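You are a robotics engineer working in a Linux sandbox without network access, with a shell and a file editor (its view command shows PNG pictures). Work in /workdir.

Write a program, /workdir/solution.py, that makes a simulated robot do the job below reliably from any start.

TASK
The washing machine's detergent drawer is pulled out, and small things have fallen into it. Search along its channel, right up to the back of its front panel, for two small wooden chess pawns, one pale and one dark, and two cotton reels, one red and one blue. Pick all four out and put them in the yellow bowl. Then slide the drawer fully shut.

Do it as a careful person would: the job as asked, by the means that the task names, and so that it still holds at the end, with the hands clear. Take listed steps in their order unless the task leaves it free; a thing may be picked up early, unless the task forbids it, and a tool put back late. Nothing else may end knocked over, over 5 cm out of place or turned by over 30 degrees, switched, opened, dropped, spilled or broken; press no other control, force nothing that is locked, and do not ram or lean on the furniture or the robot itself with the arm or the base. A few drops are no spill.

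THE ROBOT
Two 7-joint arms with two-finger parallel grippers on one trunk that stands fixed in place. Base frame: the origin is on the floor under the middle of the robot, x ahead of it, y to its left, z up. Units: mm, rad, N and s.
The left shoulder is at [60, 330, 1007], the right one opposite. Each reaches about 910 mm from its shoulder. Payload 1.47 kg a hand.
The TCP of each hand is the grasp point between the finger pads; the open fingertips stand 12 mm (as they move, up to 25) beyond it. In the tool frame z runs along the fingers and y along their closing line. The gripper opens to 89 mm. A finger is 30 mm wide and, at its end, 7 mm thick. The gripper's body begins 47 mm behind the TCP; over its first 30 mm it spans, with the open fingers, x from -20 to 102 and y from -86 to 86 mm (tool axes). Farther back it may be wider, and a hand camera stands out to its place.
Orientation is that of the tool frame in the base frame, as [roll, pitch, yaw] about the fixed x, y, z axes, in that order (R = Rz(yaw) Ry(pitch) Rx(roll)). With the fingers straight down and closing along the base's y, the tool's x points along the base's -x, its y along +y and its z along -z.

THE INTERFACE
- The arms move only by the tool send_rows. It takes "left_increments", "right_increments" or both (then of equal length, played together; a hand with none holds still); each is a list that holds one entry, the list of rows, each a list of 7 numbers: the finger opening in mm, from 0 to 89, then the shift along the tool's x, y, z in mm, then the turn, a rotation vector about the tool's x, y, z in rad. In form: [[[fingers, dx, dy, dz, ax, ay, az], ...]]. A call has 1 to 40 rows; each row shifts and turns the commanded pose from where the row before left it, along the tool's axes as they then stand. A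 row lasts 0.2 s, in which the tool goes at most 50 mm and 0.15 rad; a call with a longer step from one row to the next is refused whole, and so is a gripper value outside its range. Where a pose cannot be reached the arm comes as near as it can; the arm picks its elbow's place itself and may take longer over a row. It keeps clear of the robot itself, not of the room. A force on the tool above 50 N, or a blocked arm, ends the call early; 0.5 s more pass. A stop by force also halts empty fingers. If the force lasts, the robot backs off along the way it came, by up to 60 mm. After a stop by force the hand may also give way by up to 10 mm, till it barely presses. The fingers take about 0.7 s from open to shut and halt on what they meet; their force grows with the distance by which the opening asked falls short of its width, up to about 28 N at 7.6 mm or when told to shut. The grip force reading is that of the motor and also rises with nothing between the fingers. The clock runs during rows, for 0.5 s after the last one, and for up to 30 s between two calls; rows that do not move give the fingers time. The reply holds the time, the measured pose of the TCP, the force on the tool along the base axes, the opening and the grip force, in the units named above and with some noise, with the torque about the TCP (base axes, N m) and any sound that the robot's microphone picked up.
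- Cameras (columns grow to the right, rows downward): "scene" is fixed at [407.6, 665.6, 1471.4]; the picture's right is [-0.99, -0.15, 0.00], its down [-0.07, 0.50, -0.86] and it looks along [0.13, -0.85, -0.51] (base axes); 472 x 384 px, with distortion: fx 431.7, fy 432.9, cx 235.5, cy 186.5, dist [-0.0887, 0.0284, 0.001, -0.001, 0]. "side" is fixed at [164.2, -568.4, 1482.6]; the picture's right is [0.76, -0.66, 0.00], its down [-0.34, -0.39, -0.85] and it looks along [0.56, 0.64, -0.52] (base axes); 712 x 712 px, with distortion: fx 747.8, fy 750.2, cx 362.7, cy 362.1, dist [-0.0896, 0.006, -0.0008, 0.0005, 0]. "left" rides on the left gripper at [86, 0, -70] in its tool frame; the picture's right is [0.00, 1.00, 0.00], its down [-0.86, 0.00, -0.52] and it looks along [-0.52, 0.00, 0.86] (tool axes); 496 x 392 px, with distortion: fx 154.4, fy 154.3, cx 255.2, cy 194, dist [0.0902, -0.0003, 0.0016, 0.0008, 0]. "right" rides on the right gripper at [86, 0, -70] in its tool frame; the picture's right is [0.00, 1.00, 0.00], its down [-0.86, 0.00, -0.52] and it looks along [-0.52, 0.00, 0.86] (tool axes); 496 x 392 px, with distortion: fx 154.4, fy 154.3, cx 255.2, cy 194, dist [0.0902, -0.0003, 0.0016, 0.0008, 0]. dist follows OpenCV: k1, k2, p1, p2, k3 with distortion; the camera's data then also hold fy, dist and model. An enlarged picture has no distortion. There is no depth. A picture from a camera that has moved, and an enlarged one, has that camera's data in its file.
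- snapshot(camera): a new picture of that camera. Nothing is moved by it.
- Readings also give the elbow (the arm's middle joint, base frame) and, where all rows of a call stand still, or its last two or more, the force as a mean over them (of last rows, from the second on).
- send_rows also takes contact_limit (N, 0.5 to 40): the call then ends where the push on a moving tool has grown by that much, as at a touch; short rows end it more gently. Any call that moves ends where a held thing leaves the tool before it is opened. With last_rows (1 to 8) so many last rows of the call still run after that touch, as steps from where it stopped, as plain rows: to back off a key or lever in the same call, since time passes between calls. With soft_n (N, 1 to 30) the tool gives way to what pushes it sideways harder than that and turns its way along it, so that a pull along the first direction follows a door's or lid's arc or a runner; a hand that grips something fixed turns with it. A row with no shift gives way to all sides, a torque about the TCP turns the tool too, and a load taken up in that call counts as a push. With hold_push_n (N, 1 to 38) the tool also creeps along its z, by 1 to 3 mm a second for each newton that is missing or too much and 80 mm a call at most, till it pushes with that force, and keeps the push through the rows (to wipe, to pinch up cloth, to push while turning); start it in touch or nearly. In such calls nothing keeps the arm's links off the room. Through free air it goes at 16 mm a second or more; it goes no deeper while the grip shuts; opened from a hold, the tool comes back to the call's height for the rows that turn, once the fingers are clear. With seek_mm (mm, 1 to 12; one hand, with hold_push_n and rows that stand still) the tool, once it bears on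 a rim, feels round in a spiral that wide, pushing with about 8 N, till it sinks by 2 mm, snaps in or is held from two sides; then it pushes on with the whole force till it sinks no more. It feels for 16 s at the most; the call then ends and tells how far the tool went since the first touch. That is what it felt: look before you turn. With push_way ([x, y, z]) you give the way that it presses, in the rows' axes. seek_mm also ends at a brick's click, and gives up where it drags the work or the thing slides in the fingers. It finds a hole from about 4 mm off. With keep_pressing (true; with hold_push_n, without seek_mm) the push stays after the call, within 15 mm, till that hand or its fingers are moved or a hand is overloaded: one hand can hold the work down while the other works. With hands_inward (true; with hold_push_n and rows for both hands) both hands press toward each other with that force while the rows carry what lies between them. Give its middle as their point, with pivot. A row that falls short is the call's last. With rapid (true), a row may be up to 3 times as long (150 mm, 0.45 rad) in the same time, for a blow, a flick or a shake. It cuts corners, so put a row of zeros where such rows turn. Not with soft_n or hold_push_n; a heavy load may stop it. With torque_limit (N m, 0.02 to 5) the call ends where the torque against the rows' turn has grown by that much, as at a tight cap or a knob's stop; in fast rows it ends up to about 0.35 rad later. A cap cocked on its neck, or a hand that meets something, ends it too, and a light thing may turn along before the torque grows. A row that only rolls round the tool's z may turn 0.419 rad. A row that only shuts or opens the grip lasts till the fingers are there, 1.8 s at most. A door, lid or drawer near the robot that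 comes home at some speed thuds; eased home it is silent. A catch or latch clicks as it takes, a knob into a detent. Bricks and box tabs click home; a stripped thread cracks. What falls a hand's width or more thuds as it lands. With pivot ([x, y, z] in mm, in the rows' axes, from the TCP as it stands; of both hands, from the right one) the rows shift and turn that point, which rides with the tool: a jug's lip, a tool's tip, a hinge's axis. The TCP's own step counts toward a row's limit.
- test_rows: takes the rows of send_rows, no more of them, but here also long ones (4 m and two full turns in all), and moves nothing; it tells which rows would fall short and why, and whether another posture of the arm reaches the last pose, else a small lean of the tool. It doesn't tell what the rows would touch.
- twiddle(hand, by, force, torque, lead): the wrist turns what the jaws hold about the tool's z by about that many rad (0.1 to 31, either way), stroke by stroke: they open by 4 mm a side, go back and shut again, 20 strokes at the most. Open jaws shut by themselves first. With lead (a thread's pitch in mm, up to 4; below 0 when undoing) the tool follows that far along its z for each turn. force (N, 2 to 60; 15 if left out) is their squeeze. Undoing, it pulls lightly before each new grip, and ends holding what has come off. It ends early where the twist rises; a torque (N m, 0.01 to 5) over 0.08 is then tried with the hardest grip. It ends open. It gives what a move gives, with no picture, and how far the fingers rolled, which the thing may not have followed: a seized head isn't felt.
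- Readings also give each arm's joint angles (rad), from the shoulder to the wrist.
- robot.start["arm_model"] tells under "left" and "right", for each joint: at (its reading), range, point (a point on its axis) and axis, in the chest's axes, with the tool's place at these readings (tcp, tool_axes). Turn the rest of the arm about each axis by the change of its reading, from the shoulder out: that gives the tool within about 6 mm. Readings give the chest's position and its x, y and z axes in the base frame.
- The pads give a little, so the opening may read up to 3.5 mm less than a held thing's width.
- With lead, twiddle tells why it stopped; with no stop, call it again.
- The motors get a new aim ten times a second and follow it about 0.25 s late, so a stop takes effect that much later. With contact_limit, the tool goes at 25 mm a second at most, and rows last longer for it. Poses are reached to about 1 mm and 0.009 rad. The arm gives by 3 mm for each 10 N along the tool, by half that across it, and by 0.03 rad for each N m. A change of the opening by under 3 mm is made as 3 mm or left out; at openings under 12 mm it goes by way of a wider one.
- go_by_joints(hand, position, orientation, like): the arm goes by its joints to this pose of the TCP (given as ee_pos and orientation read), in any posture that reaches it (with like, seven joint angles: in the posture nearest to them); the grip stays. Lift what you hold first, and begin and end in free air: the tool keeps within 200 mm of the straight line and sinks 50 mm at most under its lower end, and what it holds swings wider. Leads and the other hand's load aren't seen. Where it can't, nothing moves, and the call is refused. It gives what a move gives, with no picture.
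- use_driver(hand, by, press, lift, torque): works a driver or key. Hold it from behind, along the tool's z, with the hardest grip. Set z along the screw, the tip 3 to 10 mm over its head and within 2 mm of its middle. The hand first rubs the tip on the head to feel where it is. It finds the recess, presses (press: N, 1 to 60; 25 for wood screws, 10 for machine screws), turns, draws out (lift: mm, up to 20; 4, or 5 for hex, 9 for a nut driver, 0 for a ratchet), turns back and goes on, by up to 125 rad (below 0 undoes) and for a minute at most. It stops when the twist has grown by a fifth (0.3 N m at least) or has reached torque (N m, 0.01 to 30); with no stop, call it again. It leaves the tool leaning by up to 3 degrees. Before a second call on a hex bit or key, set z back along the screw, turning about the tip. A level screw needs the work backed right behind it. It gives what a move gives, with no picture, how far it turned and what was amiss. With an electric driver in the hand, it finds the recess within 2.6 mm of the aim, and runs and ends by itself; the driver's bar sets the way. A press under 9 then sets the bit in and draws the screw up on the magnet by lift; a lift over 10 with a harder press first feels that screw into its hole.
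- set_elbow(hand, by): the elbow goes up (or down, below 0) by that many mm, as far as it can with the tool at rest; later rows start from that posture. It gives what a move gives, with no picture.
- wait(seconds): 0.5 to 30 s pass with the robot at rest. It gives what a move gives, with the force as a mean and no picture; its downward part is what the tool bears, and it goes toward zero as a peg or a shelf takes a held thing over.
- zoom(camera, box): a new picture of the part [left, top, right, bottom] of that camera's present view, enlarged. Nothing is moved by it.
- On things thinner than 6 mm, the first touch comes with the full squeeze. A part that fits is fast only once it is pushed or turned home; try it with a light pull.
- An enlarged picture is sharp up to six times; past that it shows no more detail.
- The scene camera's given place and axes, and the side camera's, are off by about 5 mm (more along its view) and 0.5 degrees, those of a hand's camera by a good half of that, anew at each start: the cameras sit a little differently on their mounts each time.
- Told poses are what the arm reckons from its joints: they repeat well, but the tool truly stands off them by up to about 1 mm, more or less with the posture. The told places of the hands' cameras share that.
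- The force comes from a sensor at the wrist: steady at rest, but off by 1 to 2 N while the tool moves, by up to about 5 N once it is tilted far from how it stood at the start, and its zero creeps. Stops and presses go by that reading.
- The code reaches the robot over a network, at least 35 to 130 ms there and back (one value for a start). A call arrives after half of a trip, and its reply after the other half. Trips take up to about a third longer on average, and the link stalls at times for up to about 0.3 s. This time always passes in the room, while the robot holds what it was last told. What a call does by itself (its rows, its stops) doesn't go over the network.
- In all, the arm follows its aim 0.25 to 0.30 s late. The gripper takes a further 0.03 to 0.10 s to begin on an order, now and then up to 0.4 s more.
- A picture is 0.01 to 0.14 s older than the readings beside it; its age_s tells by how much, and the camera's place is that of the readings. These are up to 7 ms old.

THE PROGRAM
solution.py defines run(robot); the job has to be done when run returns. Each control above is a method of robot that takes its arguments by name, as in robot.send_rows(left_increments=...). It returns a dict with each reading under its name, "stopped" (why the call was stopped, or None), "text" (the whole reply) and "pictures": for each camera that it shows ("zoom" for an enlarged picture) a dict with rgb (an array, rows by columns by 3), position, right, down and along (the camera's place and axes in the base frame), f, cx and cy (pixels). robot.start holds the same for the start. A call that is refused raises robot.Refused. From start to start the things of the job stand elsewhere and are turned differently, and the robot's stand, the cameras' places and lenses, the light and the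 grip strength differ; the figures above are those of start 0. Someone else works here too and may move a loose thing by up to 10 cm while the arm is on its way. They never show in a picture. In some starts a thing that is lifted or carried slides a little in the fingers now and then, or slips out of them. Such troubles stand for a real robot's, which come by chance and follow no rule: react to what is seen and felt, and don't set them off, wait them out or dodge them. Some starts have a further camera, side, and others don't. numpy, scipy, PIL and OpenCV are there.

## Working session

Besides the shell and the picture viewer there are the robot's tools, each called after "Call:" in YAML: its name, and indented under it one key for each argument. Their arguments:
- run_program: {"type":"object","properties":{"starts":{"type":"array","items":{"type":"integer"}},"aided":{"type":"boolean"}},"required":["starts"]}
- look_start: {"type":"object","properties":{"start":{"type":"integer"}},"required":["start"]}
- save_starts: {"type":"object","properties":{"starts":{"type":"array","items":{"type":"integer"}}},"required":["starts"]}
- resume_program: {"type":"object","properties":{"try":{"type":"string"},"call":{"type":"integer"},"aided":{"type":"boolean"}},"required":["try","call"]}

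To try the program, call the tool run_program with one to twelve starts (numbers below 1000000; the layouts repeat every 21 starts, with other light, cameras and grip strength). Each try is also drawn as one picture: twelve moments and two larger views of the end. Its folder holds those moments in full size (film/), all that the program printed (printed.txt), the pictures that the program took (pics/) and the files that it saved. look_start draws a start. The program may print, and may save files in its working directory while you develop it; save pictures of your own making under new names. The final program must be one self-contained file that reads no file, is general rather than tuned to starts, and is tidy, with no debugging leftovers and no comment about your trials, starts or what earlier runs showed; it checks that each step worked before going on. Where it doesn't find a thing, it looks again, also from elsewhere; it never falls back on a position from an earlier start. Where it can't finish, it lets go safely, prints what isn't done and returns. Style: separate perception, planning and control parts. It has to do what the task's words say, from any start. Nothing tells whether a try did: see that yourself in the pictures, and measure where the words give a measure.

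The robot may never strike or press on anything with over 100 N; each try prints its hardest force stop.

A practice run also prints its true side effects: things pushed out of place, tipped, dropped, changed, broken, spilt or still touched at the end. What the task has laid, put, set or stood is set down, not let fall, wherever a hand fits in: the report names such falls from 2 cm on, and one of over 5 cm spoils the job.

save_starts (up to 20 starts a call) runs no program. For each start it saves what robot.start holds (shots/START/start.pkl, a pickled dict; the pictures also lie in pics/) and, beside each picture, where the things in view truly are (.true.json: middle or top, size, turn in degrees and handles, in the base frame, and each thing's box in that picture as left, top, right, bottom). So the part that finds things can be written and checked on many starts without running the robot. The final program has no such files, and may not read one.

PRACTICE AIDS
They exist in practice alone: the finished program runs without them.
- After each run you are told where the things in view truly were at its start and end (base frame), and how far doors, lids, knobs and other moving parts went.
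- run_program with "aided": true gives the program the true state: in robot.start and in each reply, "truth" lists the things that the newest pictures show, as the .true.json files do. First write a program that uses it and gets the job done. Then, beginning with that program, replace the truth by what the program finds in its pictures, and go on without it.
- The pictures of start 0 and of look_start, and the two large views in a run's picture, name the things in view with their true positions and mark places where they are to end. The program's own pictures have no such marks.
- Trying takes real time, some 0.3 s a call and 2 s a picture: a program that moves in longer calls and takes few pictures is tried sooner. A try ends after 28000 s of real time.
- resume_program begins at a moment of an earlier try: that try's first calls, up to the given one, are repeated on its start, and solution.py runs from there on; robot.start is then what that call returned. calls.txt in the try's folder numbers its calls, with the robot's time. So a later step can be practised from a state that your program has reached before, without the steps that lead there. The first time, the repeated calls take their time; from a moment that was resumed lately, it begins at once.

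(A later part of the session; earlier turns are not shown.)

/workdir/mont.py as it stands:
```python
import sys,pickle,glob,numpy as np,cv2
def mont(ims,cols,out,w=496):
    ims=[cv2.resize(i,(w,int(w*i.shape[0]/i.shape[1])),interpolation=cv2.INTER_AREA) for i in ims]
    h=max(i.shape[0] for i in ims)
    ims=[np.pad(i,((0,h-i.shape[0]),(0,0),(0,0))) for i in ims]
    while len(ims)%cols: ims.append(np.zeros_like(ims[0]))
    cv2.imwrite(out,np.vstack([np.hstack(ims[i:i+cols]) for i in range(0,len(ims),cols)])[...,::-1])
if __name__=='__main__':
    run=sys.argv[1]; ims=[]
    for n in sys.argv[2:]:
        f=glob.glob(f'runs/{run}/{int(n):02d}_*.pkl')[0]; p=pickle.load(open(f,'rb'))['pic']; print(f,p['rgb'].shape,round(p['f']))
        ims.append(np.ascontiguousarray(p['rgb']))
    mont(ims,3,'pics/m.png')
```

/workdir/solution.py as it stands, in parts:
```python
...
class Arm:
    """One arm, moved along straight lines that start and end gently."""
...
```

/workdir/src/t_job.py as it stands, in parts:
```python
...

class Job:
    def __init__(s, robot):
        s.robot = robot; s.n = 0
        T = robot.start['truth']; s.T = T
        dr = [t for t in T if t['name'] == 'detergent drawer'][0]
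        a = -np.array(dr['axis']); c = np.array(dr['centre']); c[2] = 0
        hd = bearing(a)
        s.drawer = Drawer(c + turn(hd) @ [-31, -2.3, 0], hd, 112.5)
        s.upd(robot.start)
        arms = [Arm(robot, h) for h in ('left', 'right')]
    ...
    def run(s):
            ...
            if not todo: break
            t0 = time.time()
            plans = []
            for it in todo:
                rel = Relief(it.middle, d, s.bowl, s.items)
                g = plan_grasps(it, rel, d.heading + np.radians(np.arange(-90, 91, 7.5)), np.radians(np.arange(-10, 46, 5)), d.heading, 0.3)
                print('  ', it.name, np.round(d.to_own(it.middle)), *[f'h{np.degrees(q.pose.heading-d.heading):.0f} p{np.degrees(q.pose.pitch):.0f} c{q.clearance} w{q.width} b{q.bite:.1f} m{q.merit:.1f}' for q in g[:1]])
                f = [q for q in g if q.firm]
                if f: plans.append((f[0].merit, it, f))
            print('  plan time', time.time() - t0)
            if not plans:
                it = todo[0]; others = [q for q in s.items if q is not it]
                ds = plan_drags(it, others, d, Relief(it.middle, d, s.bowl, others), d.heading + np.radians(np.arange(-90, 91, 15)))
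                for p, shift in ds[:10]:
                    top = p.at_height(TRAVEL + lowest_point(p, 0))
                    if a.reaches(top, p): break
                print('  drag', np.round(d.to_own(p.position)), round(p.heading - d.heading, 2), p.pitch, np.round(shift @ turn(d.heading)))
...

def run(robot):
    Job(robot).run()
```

View /workdir/pics/m.png

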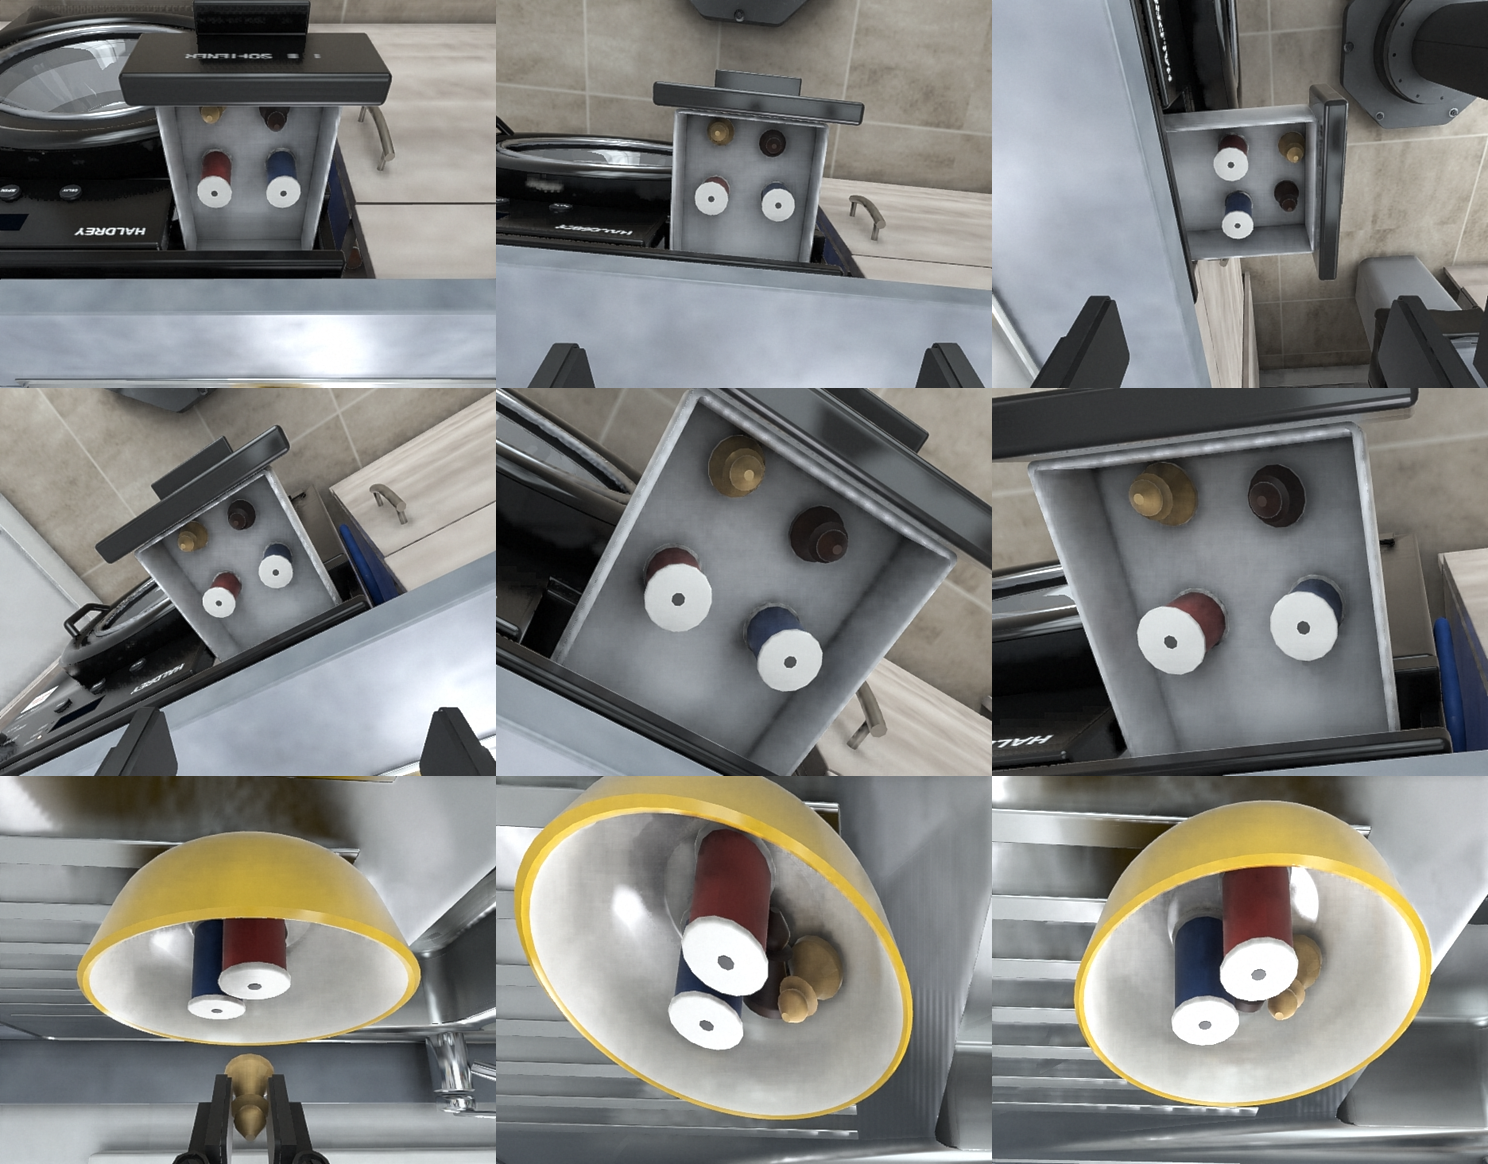

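```bash
cd /workdir && python - <<'E'
import pickle
d=pickle.load(open('runs/010_start0/23_bowl.pkl','rb'))
for t in d['truth']: print(t)
print(d['keys'])
E
sed -n 1,30p runs/010_start0/calls.txt | cut -c1-200; cat lib.py | head -30
```

```text
{'name': 'chess pawn', 'centre': [806.0, 25.0, 940.0], 'size': [26.0, 26.0, 40.0], 'yaw': -146.0, 'tilt': 20, 'foot_top_z': [916.0, 964.0]}
{'name': 'cereal bowl', 'centre': [791.0, 4.0, 940.0], 'size': [144.0, 140.0, 59.0], 'yaw': -159.0, 'tilt': 0, 'foot_top_z': [910.0, 969.0]}
{'name': 'chess pawn', 'centre': [801.0, 12.0, 927.0], 'size': [26.0, 26.0, 40.0], 'yaw': -91.0, 'tilt': 101, 'foot_top_z': [906.0, 948.0]}
{'name': 'cotton reel', 'centre': [769.0, 8.0, 941.0], 'size': [30.0, 30.0, 48.0], 'yaw': -54.0, 'tilt': 0, 'foot_top_z': [917.0, 965.0]}
{'name': 'cotton reel', 'centre': [797.0, -13.0, 941.0], 'size': [30.0, 30.0, 48.0], 'yaw': -143.0, 'tilt': 0, 'foot_top_z': [917.0, 965.0]}
{'name': 'detergent drawer', 'centre': [458.0, 3.0, 780.0], 'handles': [[398.0, 9.0, 756.0]], 'moves': 'slides', 'axis': [-0.99, 0.11, 0.0], 'now': 130.0, 'shut_open': [0.0, 130.0]}
{'name': 'reed sticks box', 'centre': [1101.0, -125.0, 1216.0], 'size': [50.0, 40.0, 230.0], 'yaw': -96.0, 'tilt': 0, 'foot_top_z': [1101.0, 1331.0]}
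{'name': 'spiky plant', 'centre': [1130.0, -25.0, 1211.0], 'size': [80.0, 80.0, 220.0], 'yaw': -96.0, 'tilt': 0, 'foot_top_z': [1101.0, 1321.0]}
['stopped', 'text', '3.29 times; it has an f, cx and cy of its own', 'truth', 'pictures']
1 3.0 s send_rows
2 6.2 s send_rows
3 6.3 s zoom
4 9.1 s send_rows
5 9.2 s zoom
6 13.8 s send_rows
7 13.8 s zoom
8 20.1 s send_rows
9 20.1 s zoom
10 23.8 s send_rows
11 23.8 s zoom
12 26.4 s send_rows
13 26.5 s zoom
14 27.6 s test_rows
15 29.4 s send_rows
16 31.8 s send_rows
17 35.4 s send_rows
18 37.0 s send_rows
19 41.0 s send_rows
20 41.1 s test_rows
21 41.1 s test_rows
22 41.2 s test_rows
23 41.3 s test_rows
24 41.4 s test_rows
25 41.4 s test_rows
26 41.5 s test_rows
27 41.6 s test_rows
28 41.6 s test_rows
29 41.7 s test_rows
30 46.1 s send_rows
import numpy as np, pickle, cv2
from scipy.spatial.transform import Rotation as Rot
def pose(r,h): return np.array(r[h+'_ee_pos'],float), Rot.from_euler('xyz',r[h+'_orientation']).as_matrix()
def down(yaw,tilt=0.0):
    # tool x = -(cos yaw, sin yaw); tilt>0: fingertips point forward (along +yaw dir)
    R0=np.array([[-1,0,0],[0,1,0],[0,0,-1.]]).T
    return Rot.from_euler('z',yaw).as_matrix()@Rot.from_euler('y',-tilt).as_matrix()@R0
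def rows_to(p0,R0,p1,R1,g,step=40,ang=0.12):
    rv=Rot.from_matrix(R0.T@R1).as_rotvec()
    n=int(max(1,np.ceil(np.linalg.norm(p1-p0)/step),np.ceil(np.linalg.norm(rv)/ang)))
    rows=[];R=R0
    for i in range(n):
        d=R.T@((p1-p0)/n); rows.append([float(g),*map(float,d),*map(float,rv/n)]); R=R@Rot.from_rotvec(rv/n).as_matrix()
    return rows
class B:
    def __init__(s,robot): s.robot=robot; s.r=robot.start; s.g={'left':88.7,'right':88.7}; s.n=0
    def go(s,h,p,R,g=None,step=40,**k):
        if g is not None: s.g[h]=g
        p0,R0=pose(s.r,h)
        rows=rows_to(p0,R0,np.array(p,float),R,s.g[h],step)
        s.r=s.robot.send_rows(**{h+'_increments':[rows]},**k)
        print('go',h,np.round(p,1),'->',s.r[h+'_ee_pos'],s.r[h+'_orientation'],s.r[h+'_contact_force'],s.r[h+'_finger_gap'],s.r['stopped'],list(s.r.get('pictures',{})))
        return s.r
    def save(s,name,pic):
        pickle.dump({'pic':pic,'r':{k:v for k,v in s.r.items() if k not in('pictures',)}},open(name+'.pkl','wb'))
    def zoom(s,cam,box,name):
        r=s.robot.zoom(camera=cam,box=[int(b) for b in box]); p=r['pictures']['zoom']; s.save(name,p); return p
    def snap(s,cam,name):
        r=s.robot.snapshot(camera=cam); p=r['pictures'][cam]; s.save(name,p); return p
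def project(pic,P):
```

```bash
cd /workdir && python - <<'E'
s=open('src/t_job.py').read()
s=s.replace("class Job:\n","""_take = Arm.take
ELB = []
def take(self, r):
    ELB.append((round(r[self.hand + '_elbow'][2]), self.hand, np.round(r[self.hand + '_elbow']).tolist(), np.round(r[self.hand + '_ee_pos']).tolist()))
    if 'heard' in r.get('text', ''): print('   HEARD', r['text'][r['text'].index('heard'):][:60])
    if r.get('stopped') and 'as much as was asked' not in r['stopped']: print('   STOP', r['stopped'][:150])
    return _take(self, r)
Arm.take = take
class Job:
""")
s=s.replace("plans.append((f[0].merit, it, f))","plans.append((f[0].merit + 3 * ('reel' in it.name), it, f))")
s=s.replace("def run(robot):\n    Job(robot).run()","def run(robot):\n    Job(robot).run()\n    print('#' * 1500); print(min(ELB))")
open('src/t_job.py','w').write(s)
E
cat src/{a_head,b_shapes,d_plan,e_control,t_job}.py > solution.py
```

```text
(no output)
```

Call:
run_program:
  starts: [1,8,10,14,15,18]
  aided: true

```text
start 1: the program ran to its end; ended at 261 s after 169 calls; force stops 0; side effects: none; picture: runs/011_start1/film.png
truly, at the start (base frame, mm): chess pawn middle [336.0, 112.0, 780.0], turned -91.0 degrees; cereal bowl middle [855.0, 100.0, 940.0], turned 142.0 degrees; chess pawn middle [335.0, 185.0, 780.0], turned 112.0 degrees; cotton reel middle [378.0, 106.0, 784.0], turned -91.0 degrees; cotton reel middle [379.0, 166.0, 784.0], turned -91.0 degrees; detergent drawer middle [335.0, 139.0, 780.0], slid to 130.0 (shut 0.0, open 130.0)
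truly, at the end (base frame, mm): chess pawn middle [836.0, 136.0, 938.0], turned -122.0 degrees; cereal bowl middle [856.0, 99.0, 940.0], turned 142.0 degrees; chess pawn middle [832.0, 74.0, 931.0], turned 86.0 degrees; cotton reel middle [850.0, 103.0, 932.0], turned 114.0 degrees; cotton reel middle [878.0, 87.0, 945.0], turned -94.0 degrees; detergent drawer middle [465.0, 137.0, 780.0], slid to -0.0 (shut 0.0, open 130.0); washing machine delay button middle [412.0, -52.0, 752.0], slid to -0.0 (shut 0.0, open 2.0); washing machine speed button middle [411.0, -117.0, 752.0], slid to -0.0 (shut 0.0, open 2.0); laundry capsule middle [464.0, -478.0, 944.0], turned -91.0 degrees; laundry capsule middle [463.0, -528.0, 944.0], turned -91.0 degrees; laundry capsule middle [464.0, -478.0, 924.0], turned -91.0 degrees; fabric softener bottle middle [602.0, -460.0, 1045.0], turned -101.0 degrees; laundry capsule tub middle [487.0, -503.0, 952.0], turned -91.0 degrees; laundry capsule middle [510.0, -479.0, 924.0], turned -91.0 degrees; washing machine start button middle [410.0, -182.0, 752.0], slid to -0.0 (shut 0.0, open 2.0); laundry capsule middle [509.0, -529.0, 924.0], turned -91.0 degrees
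truly, parts that move: detergent drawer slides from 0 (shut) to 130 (open) mm: 130 at the start, -0 to 130 on the way, -0 at the end; washing machine delay button slides from 0 (shut) to 2 (open) mm: -0 at the start, -0 to -0 on the way, -0 at the end; washing machine speed button slides from 0 (shut) to 2 (open) mm: -0 at the start, -0 to -0 on the way, -0 at the end; washing machine start button slides from 0 (shut) to 2 (open) mm: -0 at the start, -0 to -0 on the way, -0 at the end; washer door turns from 0 (shut) to 125 (open) degrees: 0 at the start, 0 to 0 on the way, 0 at the end; kitchen tap lever turns from 0 (shut) to 28 (open) degrees: -0 at the start, -0 to -0 on the way, -0 at the end; washing machine programme dial turns from 0 (shut) to 315 (open) degrees: 0 at the start, 0 to 0 on the way, 0 at the end
20957088470459
  down None [-0.3  1.3  0.1] 28.1 [-0.2 -0.1 -0.1]
  grip 17.3 [-0.4  0.2 -0.2]
  lift None 17.3
  carry 0.97 None 17.3 [-0.3 -0.6 -2.5]
    [('pawn', [532.0, 3.0, 938.0], 62), ('bowl', [552.0, -32.0, 940.0], 0), ('pawn', [552.0, -32.0, 1016.0], 45), ('reel', [546.0, -29.0, 932.0], 90), ('reel', [575.0, -43.0, 945.0], 24)]
  set 0.0 stopped in row 15 (left hand): the force [ 1.  -0.2  5.5] 17.3 [-1.5 -1.5 -1.7]
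    [('pawn', [532.0, 4.0, 938.0], 62), ('bowl', [552.0, -32.0, 940.0], 0), ('pawn', [529.0, -58.0, 931.0], 86), ('reel', [546.0, -29.0, 932.0], 90), ('reel', [574.0, -44.0, 945.0], 24)]
    [('pawn', [532.0, 4.0, 938.0], 62), ('bowl', [552.0, -32.0, 940.0], 0), ('pawn', [529.0, -58.0, 931.0], 86), ('reel', [546.0, -29.0, 932.0], 90), ('reel', [574.0, -44.0, 945.0], 24)]
shut reach True
None [-3.4 -1.3 -0.9]
   HEARD heard: thud
None [-19.6   2.3   6.7] [ 8.84281287e+01 -2.25873709e-01  8.20000000e+02]
############################################################################################################################################################################################################################################################################################################################################################################################################################################################################################################################################################################################################################################################################################################################################################################################################################################################################################################################################################################################################################################################################################################################################################################################################################################################################################################################################################################################################################################################################################################################################################
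(1144, 'left', [295.0, 208.0, 1144.0], [861.0, 81.0, 967.0])

start 8: the program ran to its end; ended at 273 s after 182 calls; force stops 0; side effects: none; picture: runs/011_start8/film.png
truly, at the start (base frame, mm): chess pawn middle [410.0, -41.0, 780.0], turned 26.0 degrees; cereal bowl middle [829.0, 23.0, 940.0], turned -167.0 degrees; chess pawn middle [420.0, 52.0, 780.0], turned 163.0 degrees; cotton reel middle [468.0, -28.0, 784.0], turned -94.0 degrees; cotton reel middle [472.0, 32.0, 784.0], turned -94.0 degrees; detergent drawer middle [426.0, 7.0, 780.0], slid to 130.0 (shut 0.0, open 130.0)
truly, at the end (base frame, mm): chess pawn middle [856.0, 18.0, 941.0], turned 36.0 degrees; cereal bowl middle [829.0, 23.0, 940.0], turned -167.0 degrees; chess pawn middle [859.0, 42.0, 946.0], turned 144.0 degrees; cotton reel middle [822.0, 6.0, 932.0], turned -99.0 degrees; cotton reel middle [829.0, 36.0, 932.0], turned -93.0 degrees; detergent drawer middle [556.0, -1.0, 780.0], slid to -0.0 (shut 0.0, open 130.0); washing machine delay button middle [493.0, -188.0, 752.0], slid to -0.0 (shut 0.0, open 2.0); washing machine speed button middle [489.0, -252.0, 752.0], slid to -0.0 (shut 0.0, open 2.0); washing machine start button middle [485.0, -317.0, 752.0], slid to -0.0 (shut 0.0, open 2.0)
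truly, parts that move: detergent drawer slides from 0 (shut) to 130 (open) mm: 130 at the start, -0 to 130 on the way, -0 at the end; washing machine delay button slides from 0 (shut) to 2 (open) mm: -0 at the start, -0 to -0 on the way, -0 at the end; washing machine speed button slides from 0 (shut) to 2 (open) mm: -0 at the start, -0 to -0 on the way, -0 at the end; washing machine start button slides from 0 (shut) to 2 (open) mm: -0 at the start, -0 to -0 on the way, -0 at the end; washer door turns from 0 (shut) to 125 (open) degrees: 0 at the start, 0 to 0 on the way, 0 at the end; washing machine programme dial turns from 0 (shut) to 315 (open) degrees: 0 at the start, 0 to 0 on the way, 0 at the end; kitchen tap lever turns from 0 (shut) to 28 (open) degrees: -0 at the start, -0 to -0 on the way, -0 at the end; tap spout turns from 0 (shut) to 85 (open) degrees: 0 at the start, 0 to 0 on the way, 0 at the end
31), ('bowl', [432.0, 42.0, 940.0], 0), ('pawn', [432.0, 43.0, 1018.0], 46), ('reel', [425.0, 28.0, 932.0], 90), ('reel', [432.0, 60.0, 932.0], 90)]
  set 0.0 stopped in row 17 (left hand): the force [-0.4 -0.8 -0.2] 17.1 [0.1 0.1 1.2]
    [('pawn', [460.0, 39.0, 941.0], 27), ('bowl', [432.0, 42.0, 940.0], 0), ('pawn', [461.0, 63.0, 946.0], 27), ('reel', [426.0, 25.0, 932.0], 90), ('reel', [432.0, 55.0, 932.0], 90)]
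    [('pawn', [460.0, 39.0, 941.0], 27), ('bowl', [432.0, 42.0, 940.0], 0), ('pawn', [461.0, 63.0, 946.0], 27), ('reel', [426.0, 25.0, 932.0], 90), ('reel', [432.0, 55.0, 932.0], 90)]
shut reach True
None [-2.4  0.4 -0.2]
   HEARD heard: thud
stopped in row 17 (left hand): the force on the 
stopped in row 17 (left hand): the force on the tool changed by as much as was asked; the commanded pose now lies on the row's line, as far along as the tool got [-1.5  0.3  0.7] [8.64363043e+01 1.61073136e-02 8.21200000e+02]
############################################################################################################################################################################################################################################################################################################################################################################################################################################################################################################################################################################################################################################################################################################################################################################################################################################################################################################################################################################################################################################################################################################################################################################################################################################################################################################################################################################################################################################################################################################################################################
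(1109, 'left', [336.0, 288.0, 1109.0], [851.0, 25.0, 967.0])

start 10: the program crashed; ended at 180 s after 116 calls; force stops 0; side effects: chess pawn was let fall 5 cm into its place; picture: runs/011_start10/film.png
truly, at the start (base frame, mm): chess pawn middle [451.0, 9.0, 780.0], turned -48.0 degrees; cereal bowl middle [789.0, 73.0, 940.0], turned -166.0 degrees; chess pawn middle [401.0, 45.0, 780.0], turned 94.0 degrees; cotton reel middle [487.0, 34.0, 784.0], turned -48.0 degrees; cotton reel middle [447.0, 79.0, 784.0], turned -48.0 degrees; detergent drawer middle [432.0, 29.0, 780.0], slid to 130.0 (shut 0.0, open 130.0)
truly, at the end (base frame, mm): chess pawn middle [772.0, 87.0, 927.0], turned 171.0 degrees; cereal bowl middle [790.0, 73.0, 940.0], turned -166.0 degrees; chess pawn middle [756.0, 62.0, 933.0], turned 81.0 degrees; cotton reel middle [482.0, 126.0, 784.0], turned -48.0 degrees; cotton reel middle [814.0, 67.0, 944.0], turned -131.0 degrees; detergent drawer middle [432.0, 29.0, 780.0], slid to 130.0 (shut 0.0, open 130.0); washing machine delay button middle [618.0, -60.0, 752.0], slid to -0.0 (shut 0.0, open 2.0); washing machine speed button middle [661.0, -109.0, 752.0], slid to -0.0 (shut 0.0, open 2.0)
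truly, parts that move: detergent drawer slides from 0 (shut) to 130 (open) mm: 130 at the start, 130 to 130 on the way, 130 at the end; washing machine delay button slides from 0 (shut) to 2 (open) mm: -0 at the start, -0 to -0 on the way, -0 at the end; washing machine speed button slides from 0 (shut) to 2 (open) mm: -0 at the start, -0 to -0 on the way, -0 at the end; washing machine start button slides from 0 (shut) to 2 (open) mm: -0 at the start, -0 to -0 on the way, -0 at the end; washer door turns from 0 (shut) to 125 (open) degrees: 0 at the start, 0 to 0 on the way, 0 at the end; washing machine programme dial turns from 0 (shut) to 315 (open) degrees: 0 at the start, 0 to 0 on the way, 0 at the end

   pale pawn [ 18.  35. 780.] h0 p0 c2.0 w18.0 b11.3 m6.7
   red reel [133.  42. 784.]
  plan time 0.9641776084899902
  down None [ 0.4 -1.4  0.2] 26.9 [-0.2 -0.2 -0.3]
  grip 16.8 [-0.1 -0.1  0.1]
  lift None 16.8
  carry 0.65 None 16.8 [ 0.7 -0.3  1.5]
    [('pawn', [328.0, -202.0, 1013.0], 28), ('bowl', [328.0, -201.0, 940.0], 0), ('pawn', [18.0, 35.0, 780.0], 0), ('reel', [133.0, 42.0, 784.0], 0), ('reel', [342.0, -221.0, 944.0], 20)]
  set 0.0 stopped in row 12 (left hand): the force [-0.2 -0.7 33.1] 16.8 [-0.8 -0.8 -0.5]
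    [('pawn', [316.0, -185.0, 927.0], 101), ('bowl', [329.0, -201.0, 940.0], 0), ('pawn', [18.0, 35.0, 780.0], 0), ('reel', [133.0, 42.0, 784.0], 0), ('reel', [343.0, -222.0, 944.0], 20)]
    [('pawn', [316.0, -185.0, 927.0], 101), ('bowl', [329.0, -201.0, 940.0], 0), ('pawn', [18.0, 35.0, 780.0], 0), ('reel', [133.0, 42.0, 784.0], 0), ('reel', [343.0, -222.0, 944.0], 20)]
   pale pawn [ 18.  35. 780.] h0 p0 c2.0 w18.0 b11.3 m6.7
   red reel [133.  42. 784.]
  plan time 0.5953824520111084
  down None [-0.8 -0.2  0.5] 23.2 [-0.3 -0.6 -0.3]
  grip 16.8 [-0.2 -0.5  0.1]
  lift None 16.8
  carry 0.64 None 16.8 [-0.1 -0.5  0.2]
    [('pawn', [316.0, -185.0, 927.0], 101), ('bowl', [329.0, -201.0, 940.0], 0), ('pawn', [328.0, -201.0, 1012.0], 37), ('reel', [133.0, 42.0, 784.0], 0), ('reel', [343.0, -222.0, 944.0], 20)]
  set 1.0 stopped in row 17 (left hand): the force [ 0.1 -0.4  6.2] 16.8 [-0.4 -1.6 -0.2]
    [('pawn', [325.0, -179.0, 927.0], 101), ('bowl', [329.0, -201.0, 940.0], 0), ('pawn', [296.0, -187.0, 933.0], 82), ('reel', [133.0, 42.0, 784.0], 0), ('reel', [343.0, -222.0, 944.0], 20)]
    [('pawn', [325.0, -179.0, 927.0], 101), ('bowl', [329.0, -201.0, 940.0], 0), ('pawn', [296.0, -187.0, 933.0], 82), ('reel', [133.0, 42.0, 784.0], 0), ('reel', [343.0, -222.0, 944.0], 20)]
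   red reel [133.  42. 784.]
  plan time 0.27651262283325195
Traceback (most recent call last):
  File "solution.py", line 611, in run
    Job(robot).run()
    ~~~~~~~~~~~~~~^^
  File "solution.py", line 555, in run
    print('  drag', np.round(d.to_own(p.position)), round(p.heading - d.heading, 2), p.pitch, np.round(shift @ turn(d.heading)))
                                      ^^^^^^^^^^
AttributeError: 'int' object has no attribute 'position'

start 14: the program ran to its end; ended at 241 s after 132 calls; force stops 0; side effects: chess pawn was let fall 4 cm into its place; picture: runs/011_start14/film.png
truly, at the start (base frame, mm): chess pawn middle [281.0, 17.0, 780.0], turned 72.0 degrees; cereal bowl middle [615.0, -105.0, 940.0], turned 15.0 degrees; chess pawn middle [294.0, 104.0, 780.0], turned 59.0 degrees; cotton reel middle [337.0, 32.0, 784.0], turned -91.0 degrees; cotton reel middle [338.0, 92.0, 784.0], turned -91.0 degrees; detergent drawer middle [294.0, 65.0, 780.0], slid to 130.0 (shut 0.0, open 130.0); washing machine delay button middle [370.0, -127.0, 752.0], slid to -0.0 (shut 0.0, open 2.0)
truly, at the end (base frame, mm): chess pawn middle [610.0, -65.0, 937.0], turned 4.0 degrees; cereal bowl middle [615.0, -105.0, 940.0], turned 15.0 degrees; chess pawn middle [639.0, -103.0, 939.0], turned 90.0 degrees; cotton reel middle [591.0, -99.0, 941.0], turned -52.0 degrees; cotton reel middle [617.0, -114.0, 941.0], turned -148.0 degrees; detergent drawer middle [424.0, 62.0, 780.0], slid to -0.0 (shut 0.0, open 130.0); washing machine delay button middle [370.0, -127.0, 752.0], slid to -0.0 (shut 0.0, open 2.0); washing machine speed button middle [369.0, -192.0, 752.0], slid to -0.0 (shut 0.0, open 2.0); washing machine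 start button middle [367.0, -257.0, 752.0], slid to -0.0 (shut 0.0, open 2.0)
truly, parts that move: detergent drawer slides from 0 (shut) to 130 (open) mm: 130 at the start, -0 to 130 on the way, -0 at the end; washing machine delay button slides from 0 (shut) to 2 (open) mm: -0 at the start, -0 to -0 on the way, -0 at the end; washing machine speed button slides from 0 (shut) to 2 (open) mm: -0 at the start, -0 to -0 on the way, -0 at the end; washing machine start button slides from 0 (shut) to 2 (open) mm: -0 at the start, -0 to -0 on the way, -0 at the end; washing machine programme dial turns from 0 (shut) to 315 (open) degrees: 0 at the start, 0 to 0 on the way, 0 at the end; washer door turns from 0 (shut) to 125 (open) degrees: 0 at the start, 0 to 0 on the way, 0 at the end
 h0 p10 c4.0 w18.0 b9.4 m8.5
  plan time 0.2646472454071045
  down None [-0.6 -0.5  0.7] 27.9 [0.  0.  0.2]
  grip 16.7 [ 0.2 -0.1  0. ]
  lift None 16.7
  carry 0.17 None 16.7 [ 0.1  0.1 -0.2]
    [('pawn', [355.0, -161.0, 1010.0], 5), ('bowl', [355.0, -161.0, 940.0], 0), ('pawn', [380.0, -156.0, 985.0], 0), ('reel', [338.0, -156.0, 941.0], 0), ('reel', [374.0, -153.0, 941.0], 0)]
  set 0.0 None [-0.1 -0.2 -3.6] 16.7 [0.1 0.1 0. ]
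    [('pawn', [350.0, -121.0, 937.0], 67), ('bowl', [355.0, -161.0, 940.0], 0), ('pawn', [379.0, -159.0, 939.0], 14), ('reel', [331.0, -156.0, 941.0], 0), ('reel', [358.0, -170.0, 941.0], 0)]
    [('pawn', [350.0, -121.0, 937.0], 67), ('bowl', [355.0, -161.0, 940.0], 0), ('pawn', [379.0, -159.0, 939.0], 14), ('reel', [331.0, -156.0, 941.0], 0), ('reel', [358.0, -170.0, 941.0], 0)]
shut reach True
None [-2.8  0.4  0.1]
None [-17.1  -5.    4.9] [ 8.84585094e+01 -5.15297411e-02  8.19600000e+02]
############################################################################################################################################################################################################################################################################################################################################################################################################################################################################################################################################################################################################################################################################################################################################################################################################################################################################################################################################################################################################################################################################################################################################################################################################################################################################################################################################################################################################################################################################################################################################################
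(1186, 'right', [281.0, -241.0, 1186.0], [648.0, -100.0, 1029.0])

start 15: the program ran to its end; ended at 257 s after 165 calls; force stops 0; side effects: none; picture: runs/011_start15/film.png
truly, at the start (base frame, mm): chess pawn middle [328.0, 139.0, 780.0], turned 161.0 degrees; cereal bowl middle [875.0, 200.0, 940.0], turned -49.0 degrees; chess pawn middle [337.0, 191.0, 780.0], turned -90.0 degrees; cotton reel middle [380.0, 136.0, 784.0], turned -90.0 degrees; cotton reel middle [380.0, 196.0, 784.0], turned -90.0 degrees; detergent drawer middle [335.0, 168.0, 780.0], slid to 130.0 (shut 0.0, open 130.0)
truly, at the end (base frame, mm): chess pawn middle [888.0, 164.0, 934.0], turned 102.0 degrees; cereal bowl middle [875.0, 200.0, 940.0], turned -49.0 degrees; chess pawn middle [900.0, 210.0, 941.0], turned -100.0 degrees; cotton reel middle [867.0, 220.0, 932.0], turned -69.0 degrees; cotton reel middle [880.0, 185.0, 932.0], turned -61.0 degrees; detergent drawer middle [465.0, 169.0, 780.0], slid to -0.0 (shut 0.0, open 130.0); washing machine delay button middle [417.0, -21.0, 752.0], slid to -0.0 (shut 0.0, open 2.0); washing machine speed button middle [417.0, -86.0, 752.0], slid to -0.0 (shut 0.0, open 2.0); laundry capsule middle [477.0, -446.0, 944.0], turned -90.0 degrees; laundry capsule middle [477.0, -496.0, 944.0], turned -90.0 degrees; laundry capsule middle [477.0, -446.0, 924.0], turned -90.0 degrees; laundry capsule tub middle [500.0, -471.0, 952.0], turned -90.0 degrees; fabric softener bottle middle [615.0, -425.0, 1045.0], turned -100.0 degrees; laundry capsule middle [523.0, -446.0, 924.0], turned -90.0 degrees; washing machine start button middle [417.0, -151.0, 752.0], slid to -0.0 (shut 0.0, open 2.0); laundry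 capsule middle [523.0, -496.0, 924.0], turned -90.0 degrees
truly, parts that move: detergent drawer slides from 0 (shut) to 130 (open) mm: 130 at the start, -0 to 130 on the way, -0 at the end; washing machine delay button slides from 0 (shut) to 2 (open) mm: -0 at the start, -0 to -0 on the way, -0 at the end; washing machine speed button slides from 0 (shut) to 2 (open) mm: -0 at the start, -0 to -0 on the way, -0 at the end; washing machine start button slides from 0 (shut) to 2 (open) mm: -0 at the start, -0 to -0 on the way, -0 at the end; washer door turns from 0 (shut) to 125 (open) degrees: 0 at the start, 0 to 0 on the way, 0 at the end; washing machine programme dial turns from 0 (shut) to 315 (open) degrees: 0 at the start, 0 to 0 on the way, 0 at the end; kitchen tap lever turns from 0 (shut) to 28 (open) degrees: -0 at the start, -0 to -0 on the way, -0 at the end; tap spout turns from 0 (shut) to 85 (open) degrees: 0 at the start, 0 to 0 on the way, 0 at the end

  plan time 0.25208377838134766
  down None [-0.1  0.2  0.9] 28.3 [-0.3  0.3  0.2]
  grip 16.8 [-0.3  0.3  0.3]
  lift None 16.8
  carry 0.96 None 16.8 [-0.3 -1.7  0.1]
    [('pawn', [570.0, 27.0, 1017.0], 55), ('bowl', [571.0, 29.0, 940.0], 0), ('pawn', [596.0, 38.0, 941.0], 33), ('reel', [563.0, 49.0, 932.0], 90), ('reel', [577.0, 12.0, 932.0], 90)]
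  set 0.2 stopped in row 15 (left hand): the force [ 1.  -0.9  1.5] 16.8 [0.4 0.6 0.7]
    [('pawn', [584.0, -7.0, 934.0], 108), ('bowl', [571.0, 29.0, 940.0], 0), ('pawn', [596.0, 39.0, 941.0], 32), ('reel', [563.0, 49.0, 932.0], 90), ('reel', [576.0, 14.0, 932.0], 90)]
    [('pawn', [584.0, -7.0, 934.0], 108), ('bowl', [571.0, 29.0, 940.0], 0), ('pawn', [596.0, 39.0, 941.0], 32), ('reel', [563.0, 49.0, 932.0], 90), ('reel', [576.0, 14.0, 932.0], 90)]
shut reach True
None [-3.9  0.1  0.1]
   HEARD heard: thud
None [-19.    0.9   6.6] [ 89.46607677  -1.38481576 820.2       ]
############################################################################################################################################################################################################################################################################################################################################################################################################################################################################################################################################################################################################################################################################################################################################################################################################################################################################################################################################################################################################################################################################################################################################################################################################################################################################################################################################################################################################################################################################################################################################################
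(1122, 'left', [315.0, 228.0, 1122.0], [898.0, 201.0, 971.0])

start 18: the program ran to its end; ended at 238 s after 129 calls; force stops 0; side effects: none; picture: runs/011_start18/film.png
truly, at the start (base frame, mm): chess pawn middle [395.0, -50.0, 780.0], turned -92.0 degrees; cereal bowl middle [702.0, -82.0, 940.0], turned -126.0 degrees; chess pawn middle [396.0, 0.0, 780.0], turned -92.0 degrees; cotton reel middle [445.0, -72.0, 784.0], turned 142.0 degrees; cotton reel middle [440.0, 4.0, 784.0], turned -92.0 degrees; detergent drawer middle [395.0, -23.0, 780.0], slid to 130.0 (shut 0.0, open 130.0)
truly, at the end (base frame, mm): chess pawn middle [692.0, -68.0, 937.0], turned -89.0 degrees; cereal bowl middle [702.0, -82.0, 940.0], turned -126.0 degrees; chess pawn middle [688.0, -104.0, 940.0], turned -84.0 degrees; cotton reel middle [675.0, -85.0, 945.0], turned -176.0 degrees; cotton reel middle [721.0, -76.0, 941.0], turned -133.0 degrees; detergent drawer middle [525.0, -26.0, 780.0], slid to -0.0 (shut 0.0, open 130.0); washing machine delay button middle [469.0, -215.0, 752.0], slid to -0.0 (shut 0.0, open 2.0); washing machine speed button middle [468.0, -280.0, 752.0], slid to -0.0 (shut 0.0, open 2.0); washing machine start button middle [466.0, -345.0, 752.0], slid to -0.0 (shut 0.0, open 2.0)
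truly, parts that move: detergent drawer slides from 0 (shut) to 130 (open) mm: 130 at the start, -0 to 130 on the way, -0 at the end; washing machine delay button slides from 0 (shut) to 2 (open) mm: -0 at the start, -0 to -0 on the way, -0 at the end; washing machine speed button slides from 0 (shut) to 2 (open) mm: -0 at the start, -0 to -0 on the way, -0 at the end; washing machine start button slides from 0 (shut) to 2 (open) mm: -0 at the start, -0 to -0 on the way, -0 at the end; washing machine programme dial turns from 0 (shut) to 315 (open) degrees: 0 at the start, 0 to 0 on the way, 0 at the end; washer door turns from 0 (shut) to 125 (open) degrees: 0 at the start, 0 to 0 on the way, 0 at the end
40.0, -47.0, 940.0], 0), ('pawn', [325.0, -69.0, 940.0], 18), ('reel', [340.0, -48.0, 1013.0], 1), ('reel', [358.0, -41.0, 941.0], 0)]
  set 0.0 stopped in row 18 (right hand): the forc [ 0.2 -0.3 -0.4] 29.6 [0.3 0.5 0.4]
    [('pawn', [329.0, -34.0, 937.0], 0), ('bowl', [340.0, -47.0, 940.0], 0), ('pawn', [326.0, -70.0, 940.0], 18), ('reel', [313.0, -51.0, 945.0], 32), ('reel', [358.0, -41.0, 941.0], 0)]
    [('pawn', [329.0, -34.0, 937.0], 0), ('bowl', [340.0, -47.0, 940.0], 0), ('pawn', [326.0, -70.0, 940.0], 18), ('reel', [313.0, -51.0, 945.0], 32), ('reel', [358.0, -41.0, 941.0], 0)]
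shut reach True
None [-3.3  0.3 -0.5]
   HEARD heard: thud
stopped in row 20 (right hand): the force on the
stopped in row 20 (right hand): the force on the tool changed by as much as was asked; the commanded pose now lies on the row's line, as far along as the tool got [-3.1 -0.3  0.8] [ 8.79973570e+01 -9.19238763e-02  8.20800000e+02]
############################################################################################################################################################################################################################################################################################################################################################################################################################################################################################################################################################################################################################################################################################################################################################################################################################################################################################################################################################################################################################################################################################################################################################################################################################################################################################################################################################################################################################################################################################################################################################
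(1204, 'right', [258.0, -227.0, 1204.0], [714.0, -75.0, 1036.0])
```

```bash
cd /workdir; cut -c1-230 runs/011_start10/printed.txt | head -24; echo; cut -c1-230 runs/011_start14/printed.txt | grep -v '####' | sed -n 14,44p
```

```text
arm left
    [('pawn', [32.0, -25.0, 780.0], 0), ('bowl', [328.0, -201.0, 940.0], 0), ('pawn', [18.0, 35.0, 780.0], 0), ('reel', [76.0, -30.0, 784.0], 0), ('reel', [75.0, 30.0, 784.0], 0)]
   pale pawn [ 32. -25. 780.] h0 p10 c4.0 w18.0 b12.0 m9.0
   pale pawn [ 18.  35. 780.] h0 p0 c2.0 w18.0 b11.3 m6.7
   red reel [ 76. -30. 784.] h-38 p15 c3.0 w30.0 b9.0 m8.4
   red reel [ 75.  30. 784.] h38 p15 c3.0 w30.0 b9.0 m8.4
  plan time 1.105222225189209
  down None [-0.5  0.9  0.5] 37.2 [-0.1  0.3 -0.4]
  grip 29.7 [-0.3  0.2  0.1]
  lift None 29.7
  carry 0.66 None 29.1 [0.3 0.1 1.2]
    [('pawn', [32.0, -25.0, 780.0], 0), ('bowl', [328.0, -201.0, 940.0], 0), ('pawn', [18.0, 35.0, 780.0], 0), ('reel', [76.0, -30.0, 784.0], 0), ('reel', [328.0, -201.0, 1018.0], 24)]
  set 0.0 None [ 0.1 -0.2 -1.4] 29.1 [-0.5 -0.2  2.1]
    [('pawn', [32.0, -25.0, 780.0], 0), ('bowl', [328.0, -201.0, 940.0], 0), ('pawn', [18.0, 35.0, 780.0], 0), ('reel', [76.0, -30.0, 784.0], 0), ('reel', [342.0, -221.0, 944.0], 20)]
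    [('pawn', [32.0, -25.0, 780.0], 0), ('bowl', [328.0, -201.0, 940.0], 0), ('pawn', [18.0, 35.0, 780.0], 0), ('reel', [76.0, -30.0, 784.0], 0), ('reel', [342.0, -221.0, 944.0], 20)]
   pale pawn [ 32. -25. 780.] h0 p10 c4.0 w18.0 b12.0 m9.0
   pale pawn [ 18.  35. 780.] h0 p0 c2.0 w18.0 b11.3 m6.7
   red reel [ 76. -30. 784.] h-38 p15 c3.0 w30.0 b9.0 m8.4
  plan time 0.8432374000549316
  down None [0.8 0.1 0.8] 37.5 [-0.4 -0.3 -0.3]
  grip 0.0 [-0.4 -0.3 -0.3]
    [('pawn', [32.0, -25.0, 780.0], 0), ('bowl', [328.0, -201.0, 940.0], 0), ('pawn', [18.0, 35.0, 780.0], 0), ('reel', [133.0, 42.0, 784.0], 0), ('reel', [342.0, -221.0, 944.0], 20)]
   pale pawn [ 32. -25. 780.] h0 p10 c4.0 w18.0 b12.0 m9.0
   pale pawn [ 18.  35. 780.] h0 p0 c2.0 w18.0 b11.3 m6.7

    [('pawn', [19.0, -46.0, 780.0], 0), ('bowl', [355.0, -161.0, 940.0], 0), ('pawn', [30.0, 41.0, 780.0], 0), ('reel', [75.0, -30.0, 784.0], 0), ('reel', [374.0, -153.0, 941.0], 0)]
    [('pawn', [19.0, -46.0, 780.0], 0), ('bowl', [355.0, -161.0, 940.0], 0), ('pawn', [30.0, 41.0, 780.0], 0), ('reel', [75.0, -30.0, 784.0], 0), ('reel', [374.0, -153.0, 941.0], 0)]
   pale pawn [ 19. -46. 780.] h38 p-5 c1.5 w14.0 b3.0 m-4.0
   pale pawn [ 30.  41. 780.] h-45 p-5 c2.0 w18.0 b7.6 m3.1
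   red reel [ 75. -30. 784.] h-38 p15 c3.0 w30.0 b10.5 m8.6
  plan time 1.143739938735962
  down None [-0.3  0.8  0.4] 37.7 [0.2 0.  0. ]
  grip 29.6 [0.2 0.  0.3]
  lift None 29.6
  carry 0.26 None 29.6 [0.6 0.6 0.3]
    [('pawn', [19.0, -46.0, 780.0], 0), ('bowl', [355.0, -161.0, 940.0], 0), ('pawn', [30.0, 41.0, 780.0], 0), ('reel', [356.0, -160.0, 1013.0], 0), ('reel', [374.0, -153.0, 941.0], 0)]
  set 0.0 None [ 0.4  0.1 -1. ] 29.6 [0.9 0.2 2.4]
    [('pawn', [19.0, -46.0, 780.0], 0), ('bowl', [355.0, -161.0, 940.0], 0), ('pawn', [30.0, 41.0, 780.0], 0), ('reel', [338.0, -156.0, 941.0], 0), ('reel', [374.0, -153.0, 941.0], 0)]
    [('pawn', [19.0, -46.0, 780.0], 0), ('bowl', [355.0, -161.0, 940.0], 0), ('pawn', [30.0, 41.0, 780.0], 0), ('reel', [338.0, -156.0, 941.0], 0), ('reel', [374.0, -153.0, 941.0], 0)]
   pale pawn [ 19. -46. 780.] h38 p-5 c1.5 w14.0 b3.0 m-4.0
   pale pawn [ 30.  41. 780.] h-45 p-5 c2.0 w18.0 b7.6 m3.1
  plan time 0.8258230686187744
  down None [0.5 0.8 0.3] 23.5 [0.3 0.4 0.3]
  grip 17.3 [0.3 0.4 0.5]
  lift None 17.3
  carry -0.09 None 17.3 [1.4 0.4 1. ]
    [('pawn', [19.0, -46.0, 780.0], 0), ('bowl', [355.0, -161.0, 940.0], 0), ('pawn', [357.0, -159.0, 1009.0], 0), ('reel', [338.0, -156.0, 941.0], 0), ('reel', [374.0, -153.0, 941.0], 0)]
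  set 0.0 stopped in row 8 (right hand): the force [-0.   0.2 -0.2] 17.3 [0.1 0.2 0.7]
    [('pawn', [19.0, -46.0, 780.0], 0), ('bowl', [355.0, -161.0, 940.0], 0), ('pawn', [380.0, -156.0, 985.0], 0), ('reel', [338.0, -156.0, 941.0], 0), ('reel', [374.0, -153.0, 941.0], 0)]
    [('pawn', [19.0, -46.0, 780.0], 0), ('bowl', [355.0, -161.0, 940.0], 0), ('pawn', [380.0, -156.0, 985.0], 0), ('reel', [338.0, -156.0, 941.0], 0), ('reel', [374.0, -153.0, 941.0], 0)]
   pale pawn [ 19. -46. 780.] h38 p-5 c1.5 w14.0 b3.0 m-4.0
  plan time 0.40420985221862793
  drag [ 28. -44. 824.] 0.26 0.0 [16. 18.  0.]
None
  touch True [0.7 0.2 0.2]
[0.5 0.5 2.7]
```

```bash
cd /workdir && ls runs/011_start10/*.pkl | xargs -n1 basename | tr '\n' ' '; python mont.py 011_start10 0 1 4 5 9 10 11 12 13
```

```text
00_cal.pkl 01_cal.pkl 02_cal.pkl 03_cal.pkl 04_tray.pkl 05_tray.pkl 06_hover.pkl 07_bowl.pkl 08_bowl.pkl 09_tray.pkl 10_tray.pkl 11_tray.pkl 12_tray.pkl 13_hover.pkl 14_bowl.pkl 15_bowl.pkl 16_tray.pkl 17_tray.pkl 18_hover.pkl 19_bowl.pkl 20_bowl.pkl 21_tray.pkl 22_tray.pkl runs/011_start10/00_cal.pkl (388, 496, 3) 322
runs/011_start10/01_cal.pkl (388, 496, 3) 426
runs/011_start10/04_tray.pkl (388, 496, 3) 636
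runs/011_start10/05_tray.pkl (388, 496, 3) 618
runs/011_start10/09_tray.pkl (388, 496, 3) 636
runs/011_start10/10_tray.pkl (388, 496, 3) 619
runs/011_start10/11_tray.pkl (388, 496, 3) 638
runs/011_start10/12_tray.pkl (388, 496, 3) 618
runs/011_start10/13_hover.pkl (388, 496, 3) 284
```

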